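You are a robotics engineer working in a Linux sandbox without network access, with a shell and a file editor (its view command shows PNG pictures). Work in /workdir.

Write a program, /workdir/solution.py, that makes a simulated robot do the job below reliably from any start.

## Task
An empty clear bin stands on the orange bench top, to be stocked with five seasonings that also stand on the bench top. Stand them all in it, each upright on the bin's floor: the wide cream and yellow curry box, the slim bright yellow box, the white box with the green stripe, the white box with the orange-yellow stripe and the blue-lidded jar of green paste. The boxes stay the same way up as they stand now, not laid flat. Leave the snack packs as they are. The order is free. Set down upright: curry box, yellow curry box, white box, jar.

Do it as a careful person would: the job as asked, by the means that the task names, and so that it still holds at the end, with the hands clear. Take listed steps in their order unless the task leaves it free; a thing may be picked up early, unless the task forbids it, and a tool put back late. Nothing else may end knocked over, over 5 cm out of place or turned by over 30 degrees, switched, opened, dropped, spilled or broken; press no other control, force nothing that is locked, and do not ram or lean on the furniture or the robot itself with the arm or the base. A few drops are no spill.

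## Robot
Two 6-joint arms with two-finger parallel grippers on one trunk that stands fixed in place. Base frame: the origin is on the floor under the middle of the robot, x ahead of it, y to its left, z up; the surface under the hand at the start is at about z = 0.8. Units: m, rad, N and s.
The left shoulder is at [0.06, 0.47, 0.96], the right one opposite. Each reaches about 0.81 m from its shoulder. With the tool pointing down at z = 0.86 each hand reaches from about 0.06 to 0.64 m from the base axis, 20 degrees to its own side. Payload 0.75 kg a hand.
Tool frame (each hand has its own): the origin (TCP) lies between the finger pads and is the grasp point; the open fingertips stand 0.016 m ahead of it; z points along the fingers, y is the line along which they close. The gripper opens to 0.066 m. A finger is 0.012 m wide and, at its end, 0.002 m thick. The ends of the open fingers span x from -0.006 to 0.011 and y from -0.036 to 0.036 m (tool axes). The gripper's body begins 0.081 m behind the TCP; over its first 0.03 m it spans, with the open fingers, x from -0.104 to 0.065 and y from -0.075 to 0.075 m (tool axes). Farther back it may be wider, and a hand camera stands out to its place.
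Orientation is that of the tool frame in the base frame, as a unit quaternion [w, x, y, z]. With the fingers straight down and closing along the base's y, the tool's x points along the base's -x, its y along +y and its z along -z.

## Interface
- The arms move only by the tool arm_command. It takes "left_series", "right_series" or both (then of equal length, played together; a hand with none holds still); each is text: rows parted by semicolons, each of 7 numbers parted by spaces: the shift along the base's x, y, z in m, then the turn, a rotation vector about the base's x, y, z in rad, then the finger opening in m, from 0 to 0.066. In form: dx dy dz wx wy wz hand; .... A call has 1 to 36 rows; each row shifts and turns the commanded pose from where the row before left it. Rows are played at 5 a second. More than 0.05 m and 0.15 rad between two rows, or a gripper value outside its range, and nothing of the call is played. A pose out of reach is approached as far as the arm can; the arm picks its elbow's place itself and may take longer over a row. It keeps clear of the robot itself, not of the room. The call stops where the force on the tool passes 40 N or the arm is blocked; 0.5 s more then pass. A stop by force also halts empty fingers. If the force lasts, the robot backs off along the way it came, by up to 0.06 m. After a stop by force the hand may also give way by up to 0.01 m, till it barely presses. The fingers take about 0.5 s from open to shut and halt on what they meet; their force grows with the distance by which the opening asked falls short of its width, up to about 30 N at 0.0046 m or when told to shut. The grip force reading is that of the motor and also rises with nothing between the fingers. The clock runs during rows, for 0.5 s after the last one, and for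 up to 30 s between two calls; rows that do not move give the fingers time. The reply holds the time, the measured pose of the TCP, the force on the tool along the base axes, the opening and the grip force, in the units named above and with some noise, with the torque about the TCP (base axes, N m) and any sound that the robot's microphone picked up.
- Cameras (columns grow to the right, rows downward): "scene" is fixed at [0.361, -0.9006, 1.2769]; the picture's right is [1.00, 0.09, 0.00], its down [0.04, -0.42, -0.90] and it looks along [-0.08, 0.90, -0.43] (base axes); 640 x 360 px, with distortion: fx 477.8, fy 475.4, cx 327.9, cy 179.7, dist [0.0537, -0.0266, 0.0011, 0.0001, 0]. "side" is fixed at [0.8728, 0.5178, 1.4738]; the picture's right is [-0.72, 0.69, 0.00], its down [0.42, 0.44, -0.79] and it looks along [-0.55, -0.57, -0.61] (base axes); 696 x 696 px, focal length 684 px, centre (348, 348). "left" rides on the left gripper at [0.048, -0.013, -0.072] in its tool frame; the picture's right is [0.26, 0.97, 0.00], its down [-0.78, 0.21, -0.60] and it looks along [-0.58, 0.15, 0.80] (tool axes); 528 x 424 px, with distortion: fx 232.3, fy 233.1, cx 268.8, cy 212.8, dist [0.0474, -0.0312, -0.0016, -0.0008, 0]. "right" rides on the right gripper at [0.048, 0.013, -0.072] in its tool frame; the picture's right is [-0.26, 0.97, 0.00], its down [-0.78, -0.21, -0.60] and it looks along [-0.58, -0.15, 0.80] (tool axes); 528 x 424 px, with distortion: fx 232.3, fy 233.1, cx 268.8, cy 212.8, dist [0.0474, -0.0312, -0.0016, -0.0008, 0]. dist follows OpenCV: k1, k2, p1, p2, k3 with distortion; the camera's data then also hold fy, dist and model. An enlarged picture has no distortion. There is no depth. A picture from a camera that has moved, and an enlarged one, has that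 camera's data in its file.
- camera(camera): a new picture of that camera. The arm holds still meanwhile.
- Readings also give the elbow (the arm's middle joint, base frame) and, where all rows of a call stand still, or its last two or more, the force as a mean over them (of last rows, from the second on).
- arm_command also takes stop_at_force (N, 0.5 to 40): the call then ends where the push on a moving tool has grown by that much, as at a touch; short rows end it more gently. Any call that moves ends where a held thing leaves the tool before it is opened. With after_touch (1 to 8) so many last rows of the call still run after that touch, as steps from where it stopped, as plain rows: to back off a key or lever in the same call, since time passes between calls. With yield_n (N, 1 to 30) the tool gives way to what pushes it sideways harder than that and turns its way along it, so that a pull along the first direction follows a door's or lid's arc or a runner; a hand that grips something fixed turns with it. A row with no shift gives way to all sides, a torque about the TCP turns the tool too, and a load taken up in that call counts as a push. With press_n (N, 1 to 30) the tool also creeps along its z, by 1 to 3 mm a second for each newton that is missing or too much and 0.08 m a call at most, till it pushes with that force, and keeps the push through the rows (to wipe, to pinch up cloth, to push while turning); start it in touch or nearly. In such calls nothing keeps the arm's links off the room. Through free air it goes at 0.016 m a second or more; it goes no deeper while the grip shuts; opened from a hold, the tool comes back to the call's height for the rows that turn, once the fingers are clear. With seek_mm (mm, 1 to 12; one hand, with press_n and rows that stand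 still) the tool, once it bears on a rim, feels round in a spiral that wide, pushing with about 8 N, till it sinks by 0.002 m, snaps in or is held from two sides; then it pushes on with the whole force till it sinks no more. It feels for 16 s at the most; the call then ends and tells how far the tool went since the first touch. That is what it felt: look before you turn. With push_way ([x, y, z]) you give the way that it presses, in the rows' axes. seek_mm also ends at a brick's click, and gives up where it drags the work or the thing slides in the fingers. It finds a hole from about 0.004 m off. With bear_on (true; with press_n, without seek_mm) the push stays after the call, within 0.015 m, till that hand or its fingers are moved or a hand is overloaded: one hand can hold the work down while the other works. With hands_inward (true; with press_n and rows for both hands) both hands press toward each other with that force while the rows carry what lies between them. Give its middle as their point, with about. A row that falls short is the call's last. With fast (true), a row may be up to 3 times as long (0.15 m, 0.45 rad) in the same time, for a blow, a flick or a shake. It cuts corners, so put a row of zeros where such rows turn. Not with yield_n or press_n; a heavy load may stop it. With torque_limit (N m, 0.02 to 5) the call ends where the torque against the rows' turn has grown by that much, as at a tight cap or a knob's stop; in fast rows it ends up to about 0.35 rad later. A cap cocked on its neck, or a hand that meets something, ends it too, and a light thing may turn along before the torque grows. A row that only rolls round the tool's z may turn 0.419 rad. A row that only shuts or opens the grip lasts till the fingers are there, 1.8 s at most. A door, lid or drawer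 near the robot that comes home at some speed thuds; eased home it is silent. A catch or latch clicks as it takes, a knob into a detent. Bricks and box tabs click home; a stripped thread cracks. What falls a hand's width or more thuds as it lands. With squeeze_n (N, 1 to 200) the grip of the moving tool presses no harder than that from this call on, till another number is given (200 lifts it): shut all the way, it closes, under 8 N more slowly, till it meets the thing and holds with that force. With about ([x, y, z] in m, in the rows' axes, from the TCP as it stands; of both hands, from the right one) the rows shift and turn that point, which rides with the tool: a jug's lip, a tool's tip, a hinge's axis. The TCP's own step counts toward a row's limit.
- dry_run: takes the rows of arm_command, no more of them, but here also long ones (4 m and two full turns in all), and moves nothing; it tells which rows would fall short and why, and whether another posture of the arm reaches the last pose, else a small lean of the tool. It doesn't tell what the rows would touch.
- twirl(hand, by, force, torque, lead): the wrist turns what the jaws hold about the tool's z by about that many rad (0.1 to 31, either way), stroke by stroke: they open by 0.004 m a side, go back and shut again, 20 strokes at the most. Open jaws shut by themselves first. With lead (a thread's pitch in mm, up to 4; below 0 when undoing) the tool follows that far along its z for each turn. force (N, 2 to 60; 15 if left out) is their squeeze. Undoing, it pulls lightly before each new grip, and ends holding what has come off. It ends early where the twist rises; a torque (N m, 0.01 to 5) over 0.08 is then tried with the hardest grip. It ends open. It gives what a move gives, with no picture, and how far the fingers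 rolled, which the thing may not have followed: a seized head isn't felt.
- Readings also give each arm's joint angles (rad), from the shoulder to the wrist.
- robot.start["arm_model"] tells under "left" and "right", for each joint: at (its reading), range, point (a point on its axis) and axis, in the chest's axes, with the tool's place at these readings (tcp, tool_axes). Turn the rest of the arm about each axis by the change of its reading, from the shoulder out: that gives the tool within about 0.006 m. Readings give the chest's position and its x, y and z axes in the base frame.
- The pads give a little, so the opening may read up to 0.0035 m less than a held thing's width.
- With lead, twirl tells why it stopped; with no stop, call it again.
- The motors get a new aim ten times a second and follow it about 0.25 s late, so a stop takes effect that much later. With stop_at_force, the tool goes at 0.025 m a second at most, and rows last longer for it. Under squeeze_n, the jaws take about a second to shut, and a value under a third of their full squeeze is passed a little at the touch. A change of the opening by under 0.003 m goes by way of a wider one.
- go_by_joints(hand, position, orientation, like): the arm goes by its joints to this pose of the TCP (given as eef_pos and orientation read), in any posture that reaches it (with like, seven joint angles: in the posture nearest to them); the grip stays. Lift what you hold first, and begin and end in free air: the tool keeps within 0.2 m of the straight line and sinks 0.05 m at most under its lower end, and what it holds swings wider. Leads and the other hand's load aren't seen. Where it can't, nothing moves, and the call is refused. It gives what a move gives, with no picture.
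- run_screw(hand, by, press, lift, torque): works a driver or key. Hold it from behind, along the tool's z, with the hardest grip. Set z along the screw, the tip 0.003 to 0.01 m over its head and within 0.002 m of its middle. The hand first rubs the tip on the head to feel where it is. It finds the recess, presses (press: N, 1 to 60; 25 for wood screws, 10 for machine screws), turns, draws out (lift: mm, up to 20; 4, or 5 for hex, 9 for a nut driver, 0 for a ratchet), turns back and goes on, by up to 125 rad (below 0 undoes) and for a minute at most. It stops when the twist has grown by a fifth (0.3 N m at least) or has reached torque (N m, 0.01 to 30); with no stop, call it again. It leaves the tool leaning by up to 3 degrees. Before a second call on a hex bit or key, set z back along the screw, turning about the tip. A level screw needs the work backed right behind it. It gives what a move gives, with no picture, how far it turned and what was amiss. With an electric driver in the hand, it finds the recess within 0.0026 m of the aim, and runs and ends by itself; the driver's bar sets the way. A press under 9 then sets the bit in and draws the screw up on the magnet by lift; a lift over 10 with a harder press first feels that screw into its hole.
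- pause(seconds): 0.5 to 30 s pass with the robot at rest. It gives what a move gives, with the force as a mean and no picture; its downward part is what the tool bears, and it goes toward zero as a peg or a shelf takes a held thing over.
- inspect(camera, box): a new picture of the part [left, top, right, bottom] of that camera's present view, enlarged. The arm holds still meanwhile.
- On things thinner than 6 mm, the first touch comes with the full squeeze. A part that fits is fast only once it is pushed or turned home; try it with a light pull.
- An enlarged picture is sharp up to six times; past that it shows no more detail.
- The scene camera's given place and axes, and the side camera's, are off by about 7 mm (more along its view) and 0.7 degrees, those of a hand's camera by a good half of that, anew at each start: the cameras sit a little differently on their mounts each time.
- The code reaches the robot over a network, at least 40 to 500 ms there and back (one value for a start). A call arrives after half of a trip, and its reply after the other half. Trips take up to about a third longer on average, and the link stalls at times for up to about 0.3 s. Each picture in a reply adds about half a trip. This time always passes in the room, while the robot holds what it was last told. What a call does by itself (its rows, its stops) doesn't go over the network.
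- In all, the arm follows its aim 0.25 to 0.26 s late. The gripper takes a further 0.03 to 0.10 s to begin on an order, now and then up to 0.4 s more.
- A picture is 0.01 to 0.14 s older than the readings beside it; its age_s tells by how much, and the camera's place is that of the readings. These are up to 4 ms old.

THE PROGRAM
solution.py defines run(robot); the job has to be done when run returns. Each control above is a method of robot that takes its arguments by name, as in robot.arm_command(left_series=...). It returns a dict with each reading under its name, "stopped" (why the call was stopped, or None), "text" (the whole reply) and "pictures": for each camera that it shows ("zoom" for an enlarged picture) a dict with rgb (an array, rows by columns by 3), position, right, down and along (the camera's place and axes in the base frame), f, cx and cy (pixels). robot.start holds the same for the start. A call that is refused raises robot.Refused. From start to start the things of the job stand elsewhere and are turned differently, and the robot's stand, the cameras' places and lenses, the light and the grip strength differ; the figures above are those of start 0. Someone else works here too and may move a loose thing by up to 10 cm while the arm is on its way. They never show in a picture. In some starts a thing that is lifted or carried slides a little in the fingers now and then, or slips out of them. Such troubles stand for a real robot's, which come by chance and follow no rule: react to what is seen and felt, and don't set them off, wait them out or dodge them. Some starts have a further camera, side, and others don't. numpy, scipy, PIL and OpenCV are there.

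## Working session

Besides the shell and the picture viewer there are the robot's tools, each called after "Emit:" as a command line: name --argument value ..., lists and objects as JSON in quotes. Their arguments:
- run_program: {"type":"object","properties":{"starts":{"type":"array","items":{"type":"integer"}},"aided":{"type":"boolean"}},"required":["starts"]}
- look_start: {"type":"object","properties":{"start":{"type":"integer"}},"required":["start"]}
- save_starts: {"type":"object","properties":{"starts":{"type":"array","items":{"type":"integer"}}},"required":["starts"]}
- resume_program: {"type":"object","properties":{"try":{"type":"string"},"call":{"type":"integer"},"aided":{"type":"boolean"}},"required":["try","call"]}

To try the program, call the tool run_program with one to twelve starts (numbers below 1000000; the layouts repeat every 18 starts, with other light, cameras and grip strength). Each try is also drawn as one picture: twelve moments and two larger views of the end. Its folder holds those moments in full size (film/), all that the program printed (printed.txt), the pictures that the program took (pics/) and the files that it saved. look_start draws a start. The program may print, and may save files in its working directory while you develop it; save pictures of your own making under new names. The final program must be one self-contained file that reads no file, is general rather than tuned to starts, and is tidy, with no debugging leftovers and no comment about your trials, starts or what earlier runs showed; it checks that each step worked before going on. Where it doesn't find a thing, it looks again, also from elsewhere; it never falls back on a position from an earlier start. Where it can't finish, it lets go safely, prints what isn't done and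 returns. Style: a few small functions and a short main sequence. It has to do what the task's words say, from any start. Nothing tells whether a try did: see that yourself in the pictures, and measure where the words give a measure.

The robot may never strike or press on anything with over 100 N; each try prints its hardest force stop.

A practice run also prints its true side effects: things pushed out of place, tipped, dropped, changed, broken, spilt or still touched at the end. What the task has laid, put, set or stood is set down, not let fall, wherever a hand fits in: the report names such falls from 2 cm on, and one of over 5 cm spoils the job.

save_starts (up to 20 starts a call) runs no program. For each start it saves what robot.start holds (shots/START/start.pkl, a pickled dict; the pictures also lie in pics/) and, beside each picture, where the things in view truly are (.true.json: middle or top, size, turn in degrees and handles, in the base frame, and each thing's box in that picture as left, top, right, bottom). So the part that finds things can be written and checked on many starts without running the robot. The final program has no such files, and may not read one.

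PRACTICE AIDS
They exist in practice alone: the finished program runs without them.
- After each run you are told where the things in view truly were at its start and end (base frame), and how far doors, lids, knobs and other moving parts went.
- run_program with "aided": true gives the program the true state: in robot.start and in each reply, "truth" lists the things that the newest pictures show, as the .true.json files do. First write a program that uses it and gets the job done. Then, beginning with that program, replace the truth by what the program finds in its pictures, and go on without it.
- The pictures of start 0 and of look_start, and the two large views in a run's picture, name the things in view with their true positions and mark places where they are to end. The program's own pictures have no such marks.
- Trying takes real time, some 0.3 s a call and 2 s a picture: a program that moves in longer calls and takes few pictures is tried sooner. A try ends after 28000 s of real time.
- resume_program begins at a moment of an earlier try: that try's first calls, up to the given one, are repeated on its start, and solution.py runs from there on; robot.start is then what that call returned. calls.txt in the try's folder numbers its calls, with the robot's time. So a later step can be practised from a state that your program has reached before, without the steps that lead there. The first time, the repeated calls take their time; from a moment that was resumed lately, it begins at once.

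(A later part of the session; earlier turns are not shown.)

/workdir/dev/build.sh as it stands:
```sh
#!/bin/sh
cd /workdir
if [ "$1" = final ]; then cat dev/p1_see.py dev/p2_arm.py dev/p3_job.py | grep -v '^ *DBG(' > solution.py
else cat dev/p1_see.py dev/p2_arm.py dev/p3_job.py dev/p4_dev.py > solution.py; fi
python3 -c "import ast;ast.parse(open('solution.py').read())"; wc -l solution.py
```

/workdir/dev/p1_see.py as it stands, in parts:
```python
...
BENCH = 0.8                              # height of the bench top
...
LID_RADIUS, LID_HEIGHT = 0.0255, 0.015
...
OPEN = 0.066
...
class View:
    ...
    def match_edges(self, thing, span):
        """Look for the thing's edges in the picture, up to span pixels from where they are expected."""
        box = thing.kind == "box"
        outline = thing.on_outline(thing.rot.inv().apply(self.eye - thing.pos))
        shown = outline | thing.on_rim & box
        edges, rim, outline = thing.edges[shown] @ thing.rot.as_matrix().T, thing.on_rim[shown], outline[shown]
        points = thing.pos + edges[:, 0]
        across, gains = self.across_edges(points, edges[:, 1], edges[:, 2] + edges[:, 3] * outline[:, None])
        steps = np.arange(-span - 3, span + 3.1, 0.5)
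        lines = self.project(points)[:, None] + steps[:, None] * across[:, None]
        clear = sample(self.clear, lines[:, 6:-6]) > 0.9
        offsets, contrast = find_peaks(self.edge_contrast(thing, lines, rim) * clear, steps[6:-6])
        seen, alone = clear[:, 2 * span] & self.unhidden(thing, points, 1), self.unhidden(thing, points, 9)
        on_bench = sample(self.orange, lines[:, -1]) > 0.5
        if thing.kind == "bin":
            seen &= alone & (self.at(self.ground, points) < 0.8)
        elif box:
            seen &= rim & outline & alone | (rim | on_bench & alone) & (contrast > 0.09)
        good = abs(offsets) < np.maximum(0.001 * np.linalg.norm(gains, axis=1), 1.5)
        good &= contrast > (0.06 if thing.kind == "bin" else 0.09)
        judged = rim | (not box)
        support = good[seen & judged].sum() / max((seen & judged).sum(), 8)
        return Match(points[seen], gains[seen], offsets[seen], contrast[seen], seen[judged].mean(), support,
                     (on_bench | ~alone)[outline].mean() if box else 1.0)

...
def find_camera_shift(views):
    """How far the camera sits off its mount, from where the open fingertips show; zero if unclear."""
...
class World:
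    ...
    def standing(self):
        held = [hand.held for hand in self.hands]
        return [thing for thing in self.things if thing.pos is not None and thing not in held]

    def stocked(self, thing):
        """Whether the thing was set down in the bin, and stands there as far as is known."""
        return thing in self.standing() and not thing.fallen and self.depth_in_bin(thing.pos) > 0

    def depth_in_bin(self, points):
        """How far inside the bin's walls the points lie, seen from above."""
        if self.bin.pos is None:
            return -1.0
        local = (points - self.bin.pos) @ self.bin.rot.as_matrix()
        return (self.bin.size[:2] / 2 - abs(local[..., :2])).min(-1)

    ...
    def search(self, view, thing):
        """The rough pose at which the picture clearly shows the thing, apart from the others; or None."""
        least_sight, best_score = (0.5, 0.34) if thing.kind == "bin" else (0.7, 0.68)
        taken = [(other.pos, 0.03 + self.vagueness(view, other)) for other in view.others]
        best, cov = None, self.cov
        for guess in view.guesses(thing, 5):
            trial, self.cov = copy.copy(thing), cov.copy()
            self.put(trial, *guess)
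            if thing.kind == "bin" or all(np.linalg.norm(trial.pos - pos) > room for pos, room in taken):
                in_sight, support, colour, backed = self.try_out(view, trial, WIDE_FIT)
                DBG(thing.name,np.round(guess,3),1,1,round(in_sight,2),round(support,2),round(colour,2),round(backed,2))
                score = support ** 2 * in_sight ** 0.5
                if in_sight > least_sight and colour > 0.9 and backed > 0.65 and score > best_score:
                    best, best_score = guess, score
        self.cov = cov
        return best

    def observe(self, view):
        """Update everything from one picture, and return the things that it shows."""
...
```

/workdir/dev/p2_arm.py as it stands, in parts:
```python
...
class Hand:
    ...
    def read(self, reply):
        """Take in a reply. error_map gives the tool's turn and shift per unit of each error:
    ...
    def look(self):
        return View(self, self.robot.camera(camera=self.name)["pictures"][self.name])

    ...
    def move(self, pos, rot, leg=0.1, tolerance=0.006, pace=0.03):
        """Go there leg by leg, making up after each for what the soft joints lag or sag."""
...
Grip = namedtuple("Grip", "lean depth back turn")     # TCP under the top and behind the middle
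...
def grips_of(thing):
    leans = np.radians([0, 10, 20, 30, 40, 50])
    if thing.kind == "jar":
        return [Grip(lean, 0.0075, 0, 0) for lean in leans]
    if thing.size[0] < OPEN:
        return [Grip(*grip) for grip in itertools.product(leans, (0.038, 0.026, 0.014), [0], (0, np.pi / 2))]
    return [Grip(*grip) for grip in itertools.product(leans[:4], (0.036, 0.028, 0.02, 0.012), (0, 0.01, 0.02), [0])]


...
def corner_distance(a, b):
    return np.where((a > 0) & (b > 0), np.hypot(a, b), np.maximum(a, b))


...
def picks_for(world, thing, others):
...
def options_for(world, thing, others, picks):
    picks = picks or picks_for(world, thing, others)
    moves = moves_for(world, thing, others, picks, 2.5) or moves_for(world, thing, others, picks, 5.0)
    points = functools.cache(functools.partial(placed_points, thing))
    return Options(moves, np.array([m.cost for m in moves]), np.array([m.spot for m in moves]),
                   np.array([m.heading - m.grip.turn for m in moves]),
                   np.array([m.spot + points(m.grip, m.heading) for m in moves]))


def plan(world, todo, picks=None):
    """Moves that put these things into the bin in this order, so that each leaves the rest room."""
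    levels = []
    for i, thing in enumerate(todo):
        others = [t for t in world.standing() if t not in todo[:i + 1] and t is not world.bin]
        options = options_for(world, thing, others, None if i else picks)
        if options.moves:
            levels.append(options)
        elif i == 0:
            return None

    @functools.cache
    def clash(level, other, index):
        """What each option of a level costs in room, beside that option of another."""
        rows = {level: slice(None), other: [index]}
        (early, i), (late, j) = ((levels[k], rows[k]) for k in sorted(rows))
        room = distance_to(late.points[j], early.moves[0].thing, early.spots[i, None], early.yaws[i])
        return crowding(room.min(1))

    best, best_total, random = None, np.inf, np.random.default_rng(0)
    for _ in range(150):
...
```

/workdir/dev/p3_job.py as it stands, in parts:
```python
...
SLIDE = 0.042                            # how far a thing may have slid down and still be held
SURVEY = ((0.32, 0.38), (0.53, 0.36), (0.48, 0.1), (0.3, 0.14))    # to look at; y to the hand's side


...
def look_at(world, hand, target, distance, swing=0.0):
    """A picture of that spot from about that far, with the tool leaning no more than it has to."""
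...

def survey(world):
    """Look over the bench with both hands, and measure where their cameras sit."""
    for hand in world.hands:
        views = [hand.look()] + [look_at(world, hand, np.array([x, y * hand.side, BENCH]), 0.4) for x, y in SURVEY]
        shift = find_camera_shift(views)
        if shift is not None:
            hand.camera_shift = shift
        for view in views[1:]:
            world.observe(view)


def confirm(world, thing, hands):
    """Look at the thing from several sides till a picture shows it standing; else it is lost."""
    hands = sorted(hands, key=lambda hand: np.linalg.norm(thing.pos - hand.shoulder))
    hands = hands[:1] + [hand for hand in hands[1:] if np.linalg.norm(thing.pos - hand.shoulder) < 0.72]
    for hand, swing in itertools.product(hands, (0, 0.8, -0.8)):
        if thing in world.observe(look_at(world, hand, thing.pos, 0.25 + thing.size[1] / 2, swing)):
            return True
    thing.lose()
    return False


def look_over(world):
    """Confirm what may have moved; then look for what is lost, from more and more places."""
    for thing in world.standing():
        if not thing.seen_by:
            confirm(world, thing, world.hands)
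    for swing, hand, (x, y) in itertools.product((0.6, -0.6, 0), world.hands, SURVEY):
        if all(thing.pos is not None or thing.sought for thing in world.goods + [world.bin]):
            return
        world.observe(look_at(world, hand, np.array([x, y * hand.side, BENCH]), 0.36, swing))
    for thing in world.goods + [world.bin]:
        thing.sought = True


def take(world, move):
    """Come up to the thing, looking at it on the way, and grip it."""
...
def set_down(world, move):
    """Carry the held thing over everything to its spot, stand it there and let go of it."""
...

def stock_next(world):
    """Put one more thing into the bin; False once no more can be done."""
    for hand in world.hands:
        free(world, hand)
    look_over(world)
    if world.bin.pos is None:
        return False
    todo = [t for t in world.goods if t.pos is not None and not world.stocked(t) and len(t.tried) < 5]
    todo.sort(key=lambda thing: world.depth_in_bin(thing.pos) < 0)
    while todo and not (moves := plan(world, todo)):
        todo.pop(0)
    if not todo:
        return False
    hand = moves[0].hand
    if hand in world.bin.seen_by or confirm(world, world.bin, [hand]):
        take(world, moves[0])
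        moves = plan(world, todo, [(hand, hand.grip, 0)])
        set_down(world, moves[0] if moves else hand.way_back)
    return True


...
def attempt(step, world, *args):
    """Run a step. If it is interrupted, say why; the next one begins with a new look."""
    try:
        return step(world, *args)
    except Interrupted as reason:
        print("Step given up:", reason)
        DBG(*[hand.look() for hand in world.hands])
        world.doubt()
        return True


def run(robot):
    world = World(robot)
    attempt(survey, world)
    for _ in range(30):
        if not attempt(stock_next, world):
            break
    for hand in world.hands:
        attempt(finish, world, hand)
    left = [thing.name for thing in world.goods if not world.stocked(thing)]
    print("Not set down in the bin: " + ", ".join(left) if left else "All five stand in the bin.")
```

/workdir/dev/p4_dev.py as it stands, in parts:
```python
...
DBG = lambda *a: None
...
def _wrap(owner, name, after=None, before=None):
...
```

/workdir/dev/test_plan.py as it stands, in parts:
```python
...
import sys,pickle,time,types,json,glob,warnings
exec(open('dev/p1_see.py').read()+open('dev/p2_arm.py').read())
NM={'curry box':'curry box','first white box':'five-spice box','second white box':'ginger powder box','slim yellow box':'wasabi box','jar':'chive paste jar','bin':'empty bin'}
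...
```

```bash
cd /workdir; cat dev/p4_dev.py; cat dev/mock.py
```

```text
# ================================================================ development only
import pickle, sys, traceback, time as _time
DBG = lambda *a: None
NM = {'curry box': ['curry box'], 'first white box': ['five-spice box', 'ginger powder box'], 'second white box': ['five-spice box', 'ginger powder box'], 'slim yellow box': ['wasabi box'], 'jar': ['chive paste jar'], 'bin': ['empty bin']}
LOGF = [None]
TRUTH = {}


def LOG(*a):
    if LOGF[0]: print(*a, file=LOGF[0], flush=True)


def err(t):
    cs = [TRUTH[n] for n in NM[t.name] if n in TRUTH]
    if t.pos is None: return t.name[:2] + '?'
    if not cs: return '%s[%d,%d,%d]' % (t.name[:2], *(t.pos[:2] * 1000).round(), np.degrees(t.yaw))
    mid = t.pos + t.rot.apply([0, 0, t.size[2] / 2])
    c = min(cs, key=lambda c: np.linalg.norm(mid - c['centre']))
    d = (mid - c['centre']) * 1000
    y = (np.degrees(t.yaw) - c['yaw'] + 90) % 180 - 90
    return '%s(%d,%d,%d%s%s)' % (t.name[:2], *d.round(), '' if t.name == 'jar' else ',%d' % round(y), ' T%d' % c['tilt'] if c.get('tilt', 0) > 1.5 else '')


class Spy:
    def __init__(s, robot):
        s.robot, s.start, s.Refused, s.calls = robot, robot.start, robot.Refused, []
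        TRUTH.update({t['name']: t for t in s.start.get('truth', []) if 'centre' in t})

    def __getattr__(s, name):
        def call(**k):
            r = getattr(s.robot, name)(**k)
            TRUTH.update({t['name']: t for t in r.get('truth') or [] if 'centre' in t})
            s.calls.append((name, k, r))
            if name == 'arm_command':
                h = [x for x in ('left', 'right') if x + '_series' in k][0]
                rows = np.array([[float(v) for v in row.split()] for row in k[h + '_series'].split(';')])
                extra = [l for l in r['text'].split('\n') if not l.startswith(('time', 'left_', 'right_', 'chest')) and 'joints allow' not in l]
                LOG('  #%d t%.1f %s n%d d%s -> %s gap%.1f F%s %s %s' % (len(s.calls), r['time'], h[0], len(rows), (rows[:, :3].sum(0) * 1000).round().astype(int).tolist(), (np.array(r[h + '_eef_pos']) * 1000).round(1).tolist(), r[h + '_finger_gap'] * 1000, np.round(r[h + '_wrist_force']).astype(int).tolist(), r['stopped'] or '', extra or ''))
            return r
        return call


def _wrap(owner, name, after=None, before=None):
    old = owner[name] if isinstance(owner, dict) else getattr(owner, name)

    def new(*a, **k):
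        if before: before(*a, **k)
        r = old(*a, **k)
        if after: after(r, *a, **k)
        return r
    owner.__setitem__(name, new) if isinstance(owner, dict) else setattr(owner, name, new)


SPY, VIEWS = [None], []
def _view(r, v, h, pic):
    v.n = len(SPY[0].calls); v.truth = dict(TRUTH); v.pic = pic
    if getattr(h, 'held', None): LOG('held #%d' % v.n, err(h.held), np.round([np.degrees(h.grip.lean), h.grip.depth * 1e3, h.grip.back * 1e3], 1))
def _obs(seen, w, v):
    keep = dict(TRUTH); TRUTH.update(v.truth)
    LOG('see #%d %s:' % (v.n, v.hand.name[0]), ' '.join(err(t) for t in seen)); TRUTH.update(keep)
    if HOOK[0]: HOOK[0](w, v, seen)
HOOK = [None]
_wrap(View, '__init__', _view)
_wrap(World, 'observe', _obs)
_wrap(Hand, 'move', lambda r, h, pos, rot, *a, **k: LOG('  move res', ((h.pose[0] - pos) * 1000).round(1), round(np.degrees((h.pose[1] * rot.inv()).magnitude()), 1)))
_wrap(globals(), 'plan', lambda P, *a, **k: LOG('plan', P and '|'.join('%s %s l%d d%d b%d t%d c%.2f @%d,%d h%d' % (m.thing.name[:2], m.hand.name[0], round(np.degrees(m.grip.lean)), m.grip.depth * 1e3, m.grip.back * 1e3, np.degrees(m.grip.turn), m.cost, *(m.spot[:2] * 1e3), np.degrees(m.heading)) for m in P)))
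_wrap(globals(), 'find_camera_shift', lambda r, *a: LOG('shift', None if r is None else (r * 1000).round(1)))
for _n in ('take', 'set_down', 'confirm'):
    _wrap(globals(), _n, before=lambda *a, _n=_n, **k: LOG('==', _n, getattr(a[1], 'name', '')[:2]))
_wrap(Hand, 'lower', lambda r, h, pos, rot: LOG('== let_go', err(h.held), 'res', ((h.pose[0] - pos) * 1000).round(1)))
_wrap(Hand, 'carry_along', lambda r, h: LOG('      in hand', err(h.held)))
_run, _print = run, print
def print(*a, **k):
    _print(*a, **k)
    if 'file' not in k: LOG('PRINT', *a)


def run(robot, log='log.txt', save=True):
    LOGF[0] = open(log, 'w')
    SPY[0] = spy = Spy(robot)
    try:
        _run(spy)
    except Exception:
        LOG(traceback.format_exc()); print('CRASH', traceback.format_exc()[-200:])
    if save: pickle.dump((spy.start, spy.calls), open('log.pkl', 'wb'))
"""Ideal arms and a flat-colour renderer, to run the program's logic offline. usage: mock.py START [trouble ...]"""
import os;os.environ['OMP_NUM_THREADS']=os.environ['OPENBLAS_NUM_THREADS']='1'
import sys,pickle,json,glob,itertools,time,numpy as np,cv2
from scipy.spatial.transform import Rotation as Rot
sys.path.insert(0,'/workdir');import solution as S
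cv2.setNumThreads(1)
SZ={'curry box':(.125,.027,.072),'wasabi box':(.045,.03,.115),'five-spice box':(.105,.03,.07),'ginger powder box':(.105,.03,.07),'chive paste jar':(.062,.062,.122),'empty bin':(.238,.275,.1)}
COL={'curry box':((180,170,100),(170,130,100)),'wasabi box':((170,165,55),(150,140,15)),'five-spice box':((185,190,178),(150,125,115)),'ginger powder box':((185,190,178),(150,125,115))}
CUBE=np.array(list(itertools.product((-.5,.5),(-.5,.5),(0,1))))
FACES=[[1,3,7,5],[0,2,6,4],[0,1,3,2],[4,5,7,6],[0,1,5,4],[2,3,7,6]]
RING=np.c_[np.cos(np.arange(24)*np.pi/12),np.sin(np.arange(24)*np.pi/12),np.zeros(24)]
class Refused(Exception): pass
class Mock:
    Refused=Refused
    def __init__(s,n,troubles=()):
        st=pickle.load(open(f'/workdir/shots/{n}/start.pkl','rb'));T={}
        for f in glob.glob(f'/workdir/shots/{n}/pics/*.true.json'): T.update({t['name']:t for t in json.load(open(f))['things'] if 'centre' in t})
        s.T={k:[np.r_[T[k]['centre'][:2],.8],S.turn_z(np.radians(T[k]['yaw']))] for k in SZ}
        s.st,s.t,s.H,s.notes,s.room,s.troubles,s.rng=st,0,{},[],{},list(troubles),np.random.default_rng(n)
        for h in('left','right'):
            p,R=np.array(st[h+'_eef_pos']),Rot.from_quat(np.roll(st[h+'_orientation'],-1));pic=st['pictures'][h]
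            s.H[h]=dict(p=p,R=R,gap=.066,held=None,mp=R.inv().apply(pic['position']-p),mR=R.inv()*Rot.from_matrix(np.array([pic[k] for k in('right','down','along')]).T),pic=pic,carried=0)
        s.start=dict(st,pictures=dict({h:s.draw(h) for h in s.H},scene=st['pictures']['scene']),truth=s.truth())
    def truth(s): return [dict(name=k,centre=p+R.apply([0,0,SZ[k][2]/2]),yaw=np.degrees(R.as_euler('ZYX')[0]),tilt=np.degrees(np.arccos(np.clip(R.as_matrix()[2,2],-1,1)))) for k,(p,R) in s.T.items()]
    def reply(s,stopped=None):
        r=dict(time=s.t,stopped=stopped,text='',pictures={})
        for h,a in s.H.items(): r.update({h+'_eef_pos':a['p'].tolist(),h+'_orientation':np.roll(a['R'].as_quat(),1).tolist(),h+'_finger_gap':a['gap'],h+'_joint angles':s.st[h+'_joint angles'],h+'_wrist_force':[0,0,0],h+'_grasp_force':0})
        return r
    def draw(s,h):
        a=s.H[h];pic=dict(a['pic']);eye=a['p']+a['R'].apply(a['mp']);A=(a['R']*a['mR']).as_matrix();f=np.array([pic['f'],pic['fy']]);c=np.array([pic['cx'],pic['cy']])
        u=np.stack(np.meshgrid(np.arange(528),np.arange(424)),-1);d=np.concatenate([(u-c)/f,np.ones((424,528,1))],-1)@A.T
        g=eye+d*((.8-eye[2])/np.minimum(d[...,2:],-1e-6));im=np.where(((g[...,0]>.2)&(g[...,0]<.77)&(abs(g[...,1])<.64))[...,None],(175,80,25),(95,98,95)).astype(np.uint8)
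        def px(P): L=(P-eye)@A;return np.clip((L[:,:2]/np.maximum(L[:,2:],.004)*f+c)*16,-2e5,2e5).astype(np.int32)
        def poly(P,col):
            if ((P-eye)@A)[:,2].max()>.01: cv2.fillConvexPoly(im,cv2.convexHull(px(P)),col,cv2.LINE_AA,4)
        p,R=s.T['empty bin'];C=p+R.apply(np.maximum(CUBE*SZ['empty bin'],[-9,-9,.004]))
        for i,j in itertools.combinations(range(8),2):
            if bin(i^j).count('1')==1:
                P=np.linspace(C[i],C[j],40);P=P[((P-eye)@A)[:,2]>.02]
                if len(P)>1: cv2.line(im,*map(tuple,px(P[[0,-1]]).tolist()),(160,140,120),2,cv2.LINE_AA,4)
        def fingers():
            for sd in(-1,1):
                P=[[x,sd*(a['gap']/2+y),z] for z,xs,ys in((.014,(-.006,.007),(.0005,.002)),(-.055,(-.026,.03),(.0005,.034))) for x in xs for y in ys]
                poly(a['p']+a['R'].apply(P),(18,18,18))
        for k in sorted(list(SZ)[:5],key=lambda k:(k==a['held'],-np.linalg.norm(s.T[k][0]+s.T[k][1].apply([0,0,SZ[k][2]/2])-eye))):
            p,R=s.T[k]
            if k==a['held']: fingers()
            if 'jar' in k:
                poly(p+R.apply(np.r_[RING*.031,RING*.031+[0,0,.095],RING*.024+[0,0,.107]]),(75,80,30));poly(p+R.apply(np.r_[RING*.0255+[0,0,.107],RING*.0255+[0,0,.122]]),(65,70,140))
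            else:
                C=p+R.apply(CUBE*SZ[k])
                for i,F in enumerate(FACES):
                    if (C[F].mean(0)-C.mean(0))@(eye-C[F[0]])>0: poly(C[F],COL[k][int(i>0)])
        if not a['held']: fingers()
        im=np.clip(im+s.rng.normal(0,2,im.shape),0,255).astype(np.uint8)
        pic.update(rgb=im,position=eye,right=A[:,0],down=A[:,1],along=A[:,2],dist=[0]*5);return pic
    def camera(s,camera): s.t+=.3;return dict(time=s.t,pictures={camera:s.draw(camera) if camera in s.H else dict(s.st['pictures'][camera],rgb=s.st['pictures'][camera]['rgb']*0+90)},truth=s.truth())
    def base(s,p): b,R=s.T['empty bin'];return .804 if (abs(R.inv().apply(p-b))[:2]<np.array(SZ['empty bin'][:2])/2).all() else .8
    def drop(s,a,lie=None):
        k,a['held']=a['held'],None;p,R=s.T[k];z=s.base(p);tilt=np.degrees(np.arccos(np.clip(R.as_matrix()[2,2],-1,1)))
        if p[2]-z>.003 or p[2]-z<-.004 or tilt>3: s.notes.append('%s fell %d mm tilt %d'%(k,(p[2]-z)*1e3,tilt))
        Y=S.turn_z(R.as_euler('ZYX')[0]);s.T[k]=[np.r_[p[:2],z],Y]
        if lie: s.T[k]=[np.r_[p[:2],z+SZ[k][1]/2],Y*Rot.from_euler('x',np.pi/2)]
    def trouble(s,kind,k):
        for t in s.troubles:
            if t.split(':')[0]==kind and t.split(':')[1] in k: s.troubles.remove(t);s.notes.append('trouble '+t);return t.split(':')[2:]+['']
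    def check(s,a):
        P=a['p']+a['R'].apply(S.gripper_points(a['gap']))
        if a['held']: k=a['held'];P=np.r_[P,s.T[k][0]+s.T[k][1].apply(np.r_[RING*.031] if 'jar' in k else CUBE*SZ[k])]
        for k,(p,R) in s.T.items():
            if k==a['held']: continue
            L=R.inv().apply(P-p)-[0,0,SZ[k][2]/2];q=abs(L)-np.array(SZ[k])/2
            if 'jar' in k: q=np.c_[np.hypot(L[:,0],L[:,1])-np.where(L[:,2]>.035,.0255,.031),q[:,2]]
            if 'bin' in k: q=np.c_[abs(q[:,:2].max(1))-.0025,q[:,2]]
            d=(np.linalg.norm(np.maximum(q,0),axis=1)+np.minimum(q.max(1),0)).min()
            if a['gap']>.02 and d<s.room.get(k,(9,))[0]: s.room[k]=(d,round(s.t))
    def arm_command(s,**kw):
        h=[x for x in s.H if x+'_series' in kw][0];a=s.H[h];rows=np.array([[float(v) for v in r.split()] for r in kw[h+'_series'].split(';')]);s.t+=.7
        if len(rows)>36 or np.linalg.norm(rows[:,:3],axis=1).max()>.05 or np.linalg.norm(rows[:,3:6],axis=1).max()>.15 or not(0<=rows[0,6]<=.066): raise Refused(str(rows.shape))
        for row in rows:
            s.t+=.2;p,R=a['p']+row[:3],Rot.from_rotvec(row[3:6])*a['R']
            if kw.get('press_n') and (k:=a['held']):
                foot=p+R.apply(a['rel'][0]);P=foot+(R*a['rel'][1]).apply(np.r_[RING*.031] if 'jar' in k else np.array([[x,y,0] for x in np.linspace(-.5,.5,9) for y in(-.5,0,.5)])*SZ[k]);g=s.base(foot)
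                for j,(q,Q) in s.T.items():
                    L=abs(Q.inv().apply(P-q)[:,:2])-np.array(SZ[j][:2])/2
                    if j!=k and ((abs(L.max(1))<.003).any() or (L.max(1)>0).any() and (L.max(1)<0).any() if 'bin' in j else (np.linalg.norm((P-q)[:,:2],axis=1)<.031).any() if 'jar' in j else (L.max(1)<0).any()) and foot[2]>q[2]+SZ[j][2]-.004: g=max(g,q[2]+SZ[j][2])
                p[2]-=min(.0032,foot[2]-g)
            if np.linalg.norm(p-R.apply([0,0,.2])-[.06,.47 if h=='left' else -.47,.96])>.604: s.notes.append('short at %d'%s.t);break
            a['p'],a['R']=p,R
            if a['held'] and row[6]>a['gap']: s.drop(a)
            if not a['held']:
                a['gap']=row[6]
                for k in list(SZ)[:5]:
                    q,Q=s.T[k];L=Q.inv().apply(p-q);top=q+Q.apply([0,0,SZ[k][2]])
                    if np.linalg.norm(p-top)<.09 and (t:=s.trouble('move',k)): s.T[k][0]=q+[float(t[0]),float(t[1]),0]
                    if row[6]==0 and (abs(L[:2])<np.array(SZ[k][:2])/2).all() and 0<L[2]<SZ[k][2]+.004:
                        y=abs(Q.inv().apply(R.apply([0,1,0])));a['gap']=(.051 if L[2]>.1 else .062)-.001 if 'jar' in k else SZ[k][y.argmax()]-.001
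                        a['held'],a['rel'],a['carried']=k,(R.inv().apply(q-p),R.inv()*Q),0
            if k:=a['held']:
                a['carried']+=np.linalg.norm(row[:3])
                if a['carried']>.2 and (t:=s.trouble('slide',k)):
                    G=Rot.from_euler('y',float(t[1]),degrees=True);a['rel']=(G.apply(a['rel'][0]+R.inv().apply([0,0,-float(t[0])])),G*a['rel'][1])
                if a['carried']>.25 and (t:=s.trouble('bin',k)): s.T['empty bin'][0]=s.T['empty bin'][0]+[float(t[0]),float(t[1]),0]
                s.T[k]=[p+R.apply(a['rel'][0]),R*a['rel'][1]]
                for t in s.troubles:
                    if t.startswith('drop') and t.split(':')[1] in k and a['carried']>float(t.split(':')[2]):
                        s.drop(a,s.trouble('drop',k)[1]);a['gap']=0;return s.reply('the held thing left the tool')
            if row[6]>0 or a['held']: s.check(a)
        return s.reply()
if __name__=='__main__':
    n=int(sys.argv[1]);m=Mock(n,sys.argv[2:]);t0=time.time();S.run(m,f'/tmp/mock{n}.txt',False)
    pickle.dump((m.start,S.SPY[0].calls),open(f'/tmp/mock{n}.pkl','wb'))
    print(n,'cpu %d robot %d calls %d pics %d'%(time.time()-t0,m.t,len(S.SPY[0].calls),sum(c[0]=='camera' for c in S.SPY[0].calls)),'in bin',sum(m.base(p)>.801 and R.as_matrix()[2,2]>.99 for k,(p,R) in m.T.items() if 'bin' not in k),m.notes,{k[:2]:(round(d*1e3),t) for k,(d,t) in m.room.items()})
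```

```bash
cd /workdir; cp dev/p3_job.py dev/p3_old.py; cp dev/p2_arm.py dev/p2_old.py
python3 - <<'E'
import re
p='dev/p3_job.py'; s=open(p).read()
def rep(a,b):
    global s
    assert s.count(a)==1,a
    s=s.replace(a,b)
rep('''        views = [hand.look()] + [look_at(world, hand, np.array([x, y * hand.side, BENCH]), 0.4) for x, y in SURVEY]
        shift = find_camera_shift(views)
        if shift is not None:
            hand.camera_shift = shift
        for view in views[1:]:
''','''        views = [hand.look()] + [look_at(world, hand, spot, 0.4) for spot in survey_spots(hand)]
        hand.camera_shift = find_camera_shift(views)
        for view in views[1:]:
''')
rep('''SURVEY = ((0.32, 0.38), (0.53, 0.36), (0.48, 0.1), (0.3, 0.14))    # to look at; y to the hand's side
''','''MOST_GRIPS, MOST_ROUNDS = 5, 40          # of one thing; of the whole job
''')
rep('''def survey(world):
''','''def survey_spots(hand):
    """Spots to look at that cover the hand's half of the bench."""
    spots = ((0.32, 0.38), (0.53, 0.36), (0.48, 0.1), (0.3, 0.14))
    return [np.array([x, y * hand.side, BENCH]) for x, y in spots]


def survey(world):
''')
rep('''    hands = sorted(hands, key=lambda hand: np.linalg.norm(thing.pos - hand.shoulder))
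    hands = hands[:1] + [hand for hand in hands[1:] if np.linalg.norm(thing.pos - hand.shoulder) < 0.72]
    for hand, swing in itertools.product(hands, (0, 0.8, -0.8)):
        if thing in world.observe(look_at(world, hand, thing.pos, 0.25 + thing.size[1] / 2, swing)):
''','''    spot = thing.pos
    nearest, *rest = sorted(hands, key=lambda hand: np.linalg.norm(spot - hand.shoulder))
    hands = [nearest] + [hand for hand in rest if np.linalg.norm(spot - hand.shoulder) < 0.72]
    for hand, swing in itertools.product(hands, (0, 0.8, -0.8)):
        if thing in world.observe(look_at(world, hand, spot, 0.25 + thing.size[1] / 2, swing)):
''')
rep('''    for thing in world.standing():
        if not thing.seen_by:
            confirm(world, thing, world.hands)
    for swing, hand, (x, y) in itertools.product((0.6, -0.6, 0), world.hands, SURVEY):
        if all(thing.pos is not None or thing.sought for thing in world.goods + [world.bin]):
            return
        world.observe(look_at(world, hand, np.array([x, y * hand.side, BENCH]), 0.36, swing))
    for thing in world.goods + [world.bin]:
        thing.sought = True
''','''    for thing in world.things:
        if thing in world.standing() and not thing.seen_by:
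            confirm(world, thing, world.hands)
    for swing, hand in itertools.product((0.6, -0.6, 0), world.hands):
        for spot in survey_spots(hand):
            if all(thing.pos is not None or thing.sought for thing in world.things):
                return
            world.observe(look_at(world, hand, spot, 0.36, swing))
    for thing in world.things:
        thing.sought = True
''')
rep('''    todo = [t for t in world.goods if t.pos is not None and not world.stocked(t) and len(t.tried) < 5]
    todo.sort(key=lambda thing: world.depth_in_bin(thing.pos) < 0)
    while todo and not (moves := plan(world, todo)):
        todo.pop(0)
    if not todo:
        return False
    hand = moves[0].hand
    if hand in world.bin.seen_by or confirm(world, world.bin, [hand]):
        take(world, moves[0])
        moves = plan(world, todo, [(hand, hand.grip, 0)])
        set_down(world, moves[0] if moves else hand.way_back)
    return True
''','''    todo = waiting(world)
    while todo and not (move := plan(world, todo)):
        todo.pop(0)
    if not todo:
        return False
    if move.hand not in world.bin.seen_by:
        confirm(world, world.bin, [move.hand])
        return True
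    take(world, move)
    todo = [thing for thing in todo if thing.pos is not None]
    set_down(world, plan(world, todo, move.hand) or move.hand.way_back)
    return True
''')
rep('''def stock_next(world):
    """Put one more thing into the bin; False once no more can be done."""
''','''def waiting(world):
    """The things still to be stocked; first any that fell into the bin and may be in the way."""
    things = [thing for thing in world.goods
              if thing.pos is not None and not world.stocked(thing) and len(thing.tried) < MOST_GRIPS]
    return sorted(things, key=lambda thing: world.depth_in_bin(thing.pos) < 0)


def stock_next(world):
    """One round: look, and put one more thing into the bin. False once no more can be done."""
''')
rep('''    except Interrupted as reason:
''','''    except (Interrupted, world.robot.Refused) as reason:
''')
rep("for _ in range(30):","for _ in range(MOST_ROUNDS):")
open(p,'w').write(s)

p='dev/p2_arm.py'; s=open(p).read()
rep('''def plan(world, todo, picks=None):
    """Moves that put these things into the bin in this order, so that each leaves the rest room."""
    levels = []
    for i, thing in enumerate(todo):
        others = [t for t in world.standing() if t not in todo[:i + 1] and t is not world.bin]
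        options = options_for(world, thing, others, None if i else picks)
        if options.moves:
            levels.append(options)
        elif i == 0:
            return None

    @functools.cache
''','''def arrange(levels):
    """One of the options for each thing in turn, so that all together cost least."""

    @functools.cache
''')
rep('''    return best
''','''    DBG(best)
    return best


def plan(world, todo, holder=None):
    """A move into the bin for the first of these things that leaves the rest room, or None."""
    levels = []
    for i, thing in enumerate(todo):
        others = [t for t in world.standing() if t not in todo[:i + 1] and t is not world.bin]
        picks = [(holder, holder.grip, 0)] if holder and i == 0 else picks_for(world, thing, others)
        options = options_for(world, thing, others, picks)
        if options.moves:
            levels.append(options)
        elif i == 0:
            return None
    return arrange(levels)[0]
''')
rep('''    picks = picks or picks_for(world, thing, others)
''','')
s=s.replace("    DBG(best)\n","")
open(p,'w').write(s)

p='dev/p4_dev.py'; s=open(p).read()
rep("_wrap(globals(), 'plan', ","_wrap(globals(), 'arrange', ")
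open(p,'w').write(s)
E
cat dev/test_plan.py; dev/build.sh; awk 'length>110{print FILENAME": "FNR": "length}' dev/p1_see.py dev/p2_arm.py dev/p3_job.py; nproc
```

```text
import os;os.environ['OMP_NUM_THREADS']=os.environ['OPENBLAS_NUM_THREADS']='1'
import sys,pickle,time,types,json,glob,warnings
exec(open('dev/p1_see.py').read()+open('dev/p2_arm.py').read())
NM={'curry box':'curry box','first white box':'five-spice box','second white box':'ginger powder box','slim yellow box':'wasabi box','jar':'chive paste jar','bin':'empty bin'}
def world_of(s):
    st=pickle.load(open(f'shots/{s}/start.pkl','rb'));T={}
    for f in glob.glob(f'shots/{s}/pics/*.true.json'): T.update({t['name']:t for t in json.load(open(f))['things'] if 'centre' in t})
    W=World(types.SimpleNamespace(start=st))
    for t in [W.bin]+W.goods: c=T[NM[t.name]];W.put(t,*c['centre'][:2],np.radians(c['yaw']))
    return W
if __name__=='__main__':
  for s in map(int,sys.argv[1:]):
    W=world_of(s);t0=time.time();out=[];todo=[W.goods[int(i)] for i in os.environ.get("ORD","01234")]
    while todo:
        P=plan(W,todo)
        if not P: out.append('FAIL '+todo[0].name);todo.pop(0);continue
        m=P[0];others=[t for t in W.goods if t is not m.thing]
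        room=clearance(W,(m.spot+placed_points(m.thing,m.grip,m.heading))[None],True,others)[0]
        p,R=grip_pose(m.thing,m.grip,m.spot,m.heading)
        out.append('%s %s l%d d%d b%d c%.2f rm%d r%d'%(m.thing.name[:2],m.hand.name[0],round(np.degrees(m.grip.lean)),m.grip.depth*1e3,m.grip.back*1e3,m.cost,room*1e3,m.hand.stretch(p,R)*1e3))
        W.put(m.thing,*m.spot[:2],m.heading-m.grip.turn);todo.remove(m.thing)
    print(s,'%.0fs'%(time.time()-t0),'|'.join(out),flush=True)
1111 solution.py
dev/p1_see.py: 211: 111
dev/p1_see.py: 426: 144
dev/p1_see.py: 445: 120
dev/p2_arm.py: 186: 116
dev/p2_arm.py: 230: 111
2
```

```bash
cd /workdir; python3 - <<'E'
def edit(p,pairs):
    s=open(p).read()
    for a,b in pairs:
        assert s.count(a)==1,a
        s=s.replace(a,b)
    open(p,'w').write(s)
edit('dev/p1_see.py',[('''        edges, rim, outline = thing.edges[shown] @ thing.rot.as_matrix().T, thing.on_rim[shown], outline[shown]
''','''        edges = thing.edges[shown] @ thing.rot.as_matrix().T
        rim, outline = thing.on_rim[shown], outline[shown]
''')])
edit('dev/p2_arm.py',[('''    leans = np.radians([0, 10, 20, 30, 40, 50])
    if thing.kind == "jar":
        return [Grip(lean, 0.0075, 0, 0) for lean in leans]
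    if thing.size[0] < OPEN:
        return [Grip(*grip) for grip in itertools.product(leans, (0.038, 0.026, 0.014), [0], (0, np.pi / 2))]
    return [Grip(*grip) for grip in itertools.product(leans[:4], (0.036, 0.028, 0.02, 0.012), (0, 0.01, 0.02), [0])]
''','''    """The jar is held by its lid, a slim box across either side, a wide box across its thickness."""
    leans = np.radians([0, 10, 20, 30, 40, 50])
    if thing.kind == "jar":
        choices = leans, [LID_HEIGHT / 2], [0], [0]
    elif thing.size[0] < OPEN:
        choices = leans, (0.038, 0.026, 0.014), [0], (0, np.pi / 2)
    else:
        choices = leans[:4], (0.036, 0.028, 0.02, 0.012), (0, 0.01, 0.02), [0]
    return [Grip(*grip) for grip in itertools.product(*choices)]
'''),('''    if thing.kind == "jar":
        aside = np.hypot(local[..., 0], local[..., 1]) - thing.size[0] / 2
    else:
        aside = corner_distance(abs(local[..., 0]) - thing.size[0] / 2, abs(local[..., 1]) - thing.size[1] / 2)
    return corner_distance(aside, local[..., 2] - thing.size[2])
''','''    (x, y, z), (length, thickness, height) = np.moveaxis(local, -1, 0), thing.size
    if thing.kind == "jar":
        aside = np.hypot(x, y) - length / 2
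    else:
        aside = corner_distance(abs(x) - length / 2, abs(y) - thickness / 2)
    return corner_distance(aside, z - height)
''')])
edit('dev/test_plan.py',[("m=P[0];","m=P;")])
E
dev/build.sh
(python3 dev/mock.py 0; python3 dev/mock.py 3 move:chive:0.05:0.03;  python3 dev/mock.py 5 drop:wasabi:0.2 ; python3 dev/mock.py 7 drop:curry:0.45 ) > /tmp/a.txt 2>&1 &
(python3 dev/mock.py 1 bin:curry:0.05:0; python3 dev/mock.py 2 slide:curry:0.008:5;  python3 dev/mock.py 9 drop:five:0.2:lie; python3 dev/mock.py 11 move:ginger:-0.03:0.04 ) > /tmp/b.txt 2>&1; wait; cat /tmp/a.txt /tmp/b.txt
```

```text
1116 solution.py
All five stand in the bin.
0 cpu 58 robot 286 calls 190 pics 29 in bin 5 [] {'cu': (10, 115), 'wa': (14, 193), 'fi': (14, 96), 'gi': (14, 139), 'ch': (10, 238), 'em': (14, 72)}
Step given up: the jar is not where it was
All five stand in the bin.
3 cpu 49 robot 301 calls 205 pics 35 in bin 5 ['trouble move:chive:0.05:0.03'] {'cu': (11, 273), 'wa': (12, 183), 'fi': (15, 89), 'gi': (13, 129), 'ch': (10, 285), 'em': (16, 152)}
Step given up: the slim yellow box slipped out
All five stand in the bin.
5 cpu 44 robot 319 calls 217 pics 35 in bin 5 ['trouble drop:wasabi:0.2', 'wasabi box fell 164 mm tilt 0'] {'cu': (11, 115), 'wa': (13, 293), 'fi': (14, 95), 'gi': (13, 140), 'ch': (10, 270), 'em': (13, 71)}
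All five stand in the bin.
7 cpu 57 robot 288 calls 192 pics 28 in bin 5 [] {'cu': (15, 75), 'wa': (14, 201), 'fi': (15, 175), 'gi': (14, 99), 'ch': (10, 250), 'em': (15, 123)}
All five stand in the bin.
1 cpu 67 robot 334 calls 223 pics 38 in bin 5 ['trouble bin:curry:0.05:0'] {'cu': (13, 313), 'wa': (13, 235), 'fi': (13, 134), 'gi': (15, 213), 'ch': (10, 323), 'em': (9, 41)}
All five stand in the bin.
2 cpu 56 robot 278 calls 184 pics 28 in bin 5 ['trouble slide:curry:0.008:5', 'curry box fell 0 mm tilt 5'] {'cu': (15, 74), 'wa': (12, 198), 'fi': (14, 173), 'gi': (15, 130), 'ch': (11, 269), 'em': (15, 65)}
Step given up: the first white box slipped out
Not set down in the bin: first white box
9 cpu 81 robot 350 calls 249 pics 57 in bin 4 ['trouble drop:five:0.2:lie', 'five-spice box fell 164 mm tilt 0'] {'cu': (13, 38), 'wa': (14, 296), 'fi': (15, 95), 'gi': (14, 207), 'ch': (10, 310), 'em': (17, 230)}
Step given up: the first white box is not where it was
All five stand in the bin.
11 cpu 44 robot 329 calls 224 pics 37 in bin 5 ['trouble move:ginger:-0.03:0.04'] {'cu': (10, 265), 'wa': (14, 246), 'fi': (14, 194), 'gi': (15, 133), 'ch': (10, 291), 'em': (10, 270)}
```

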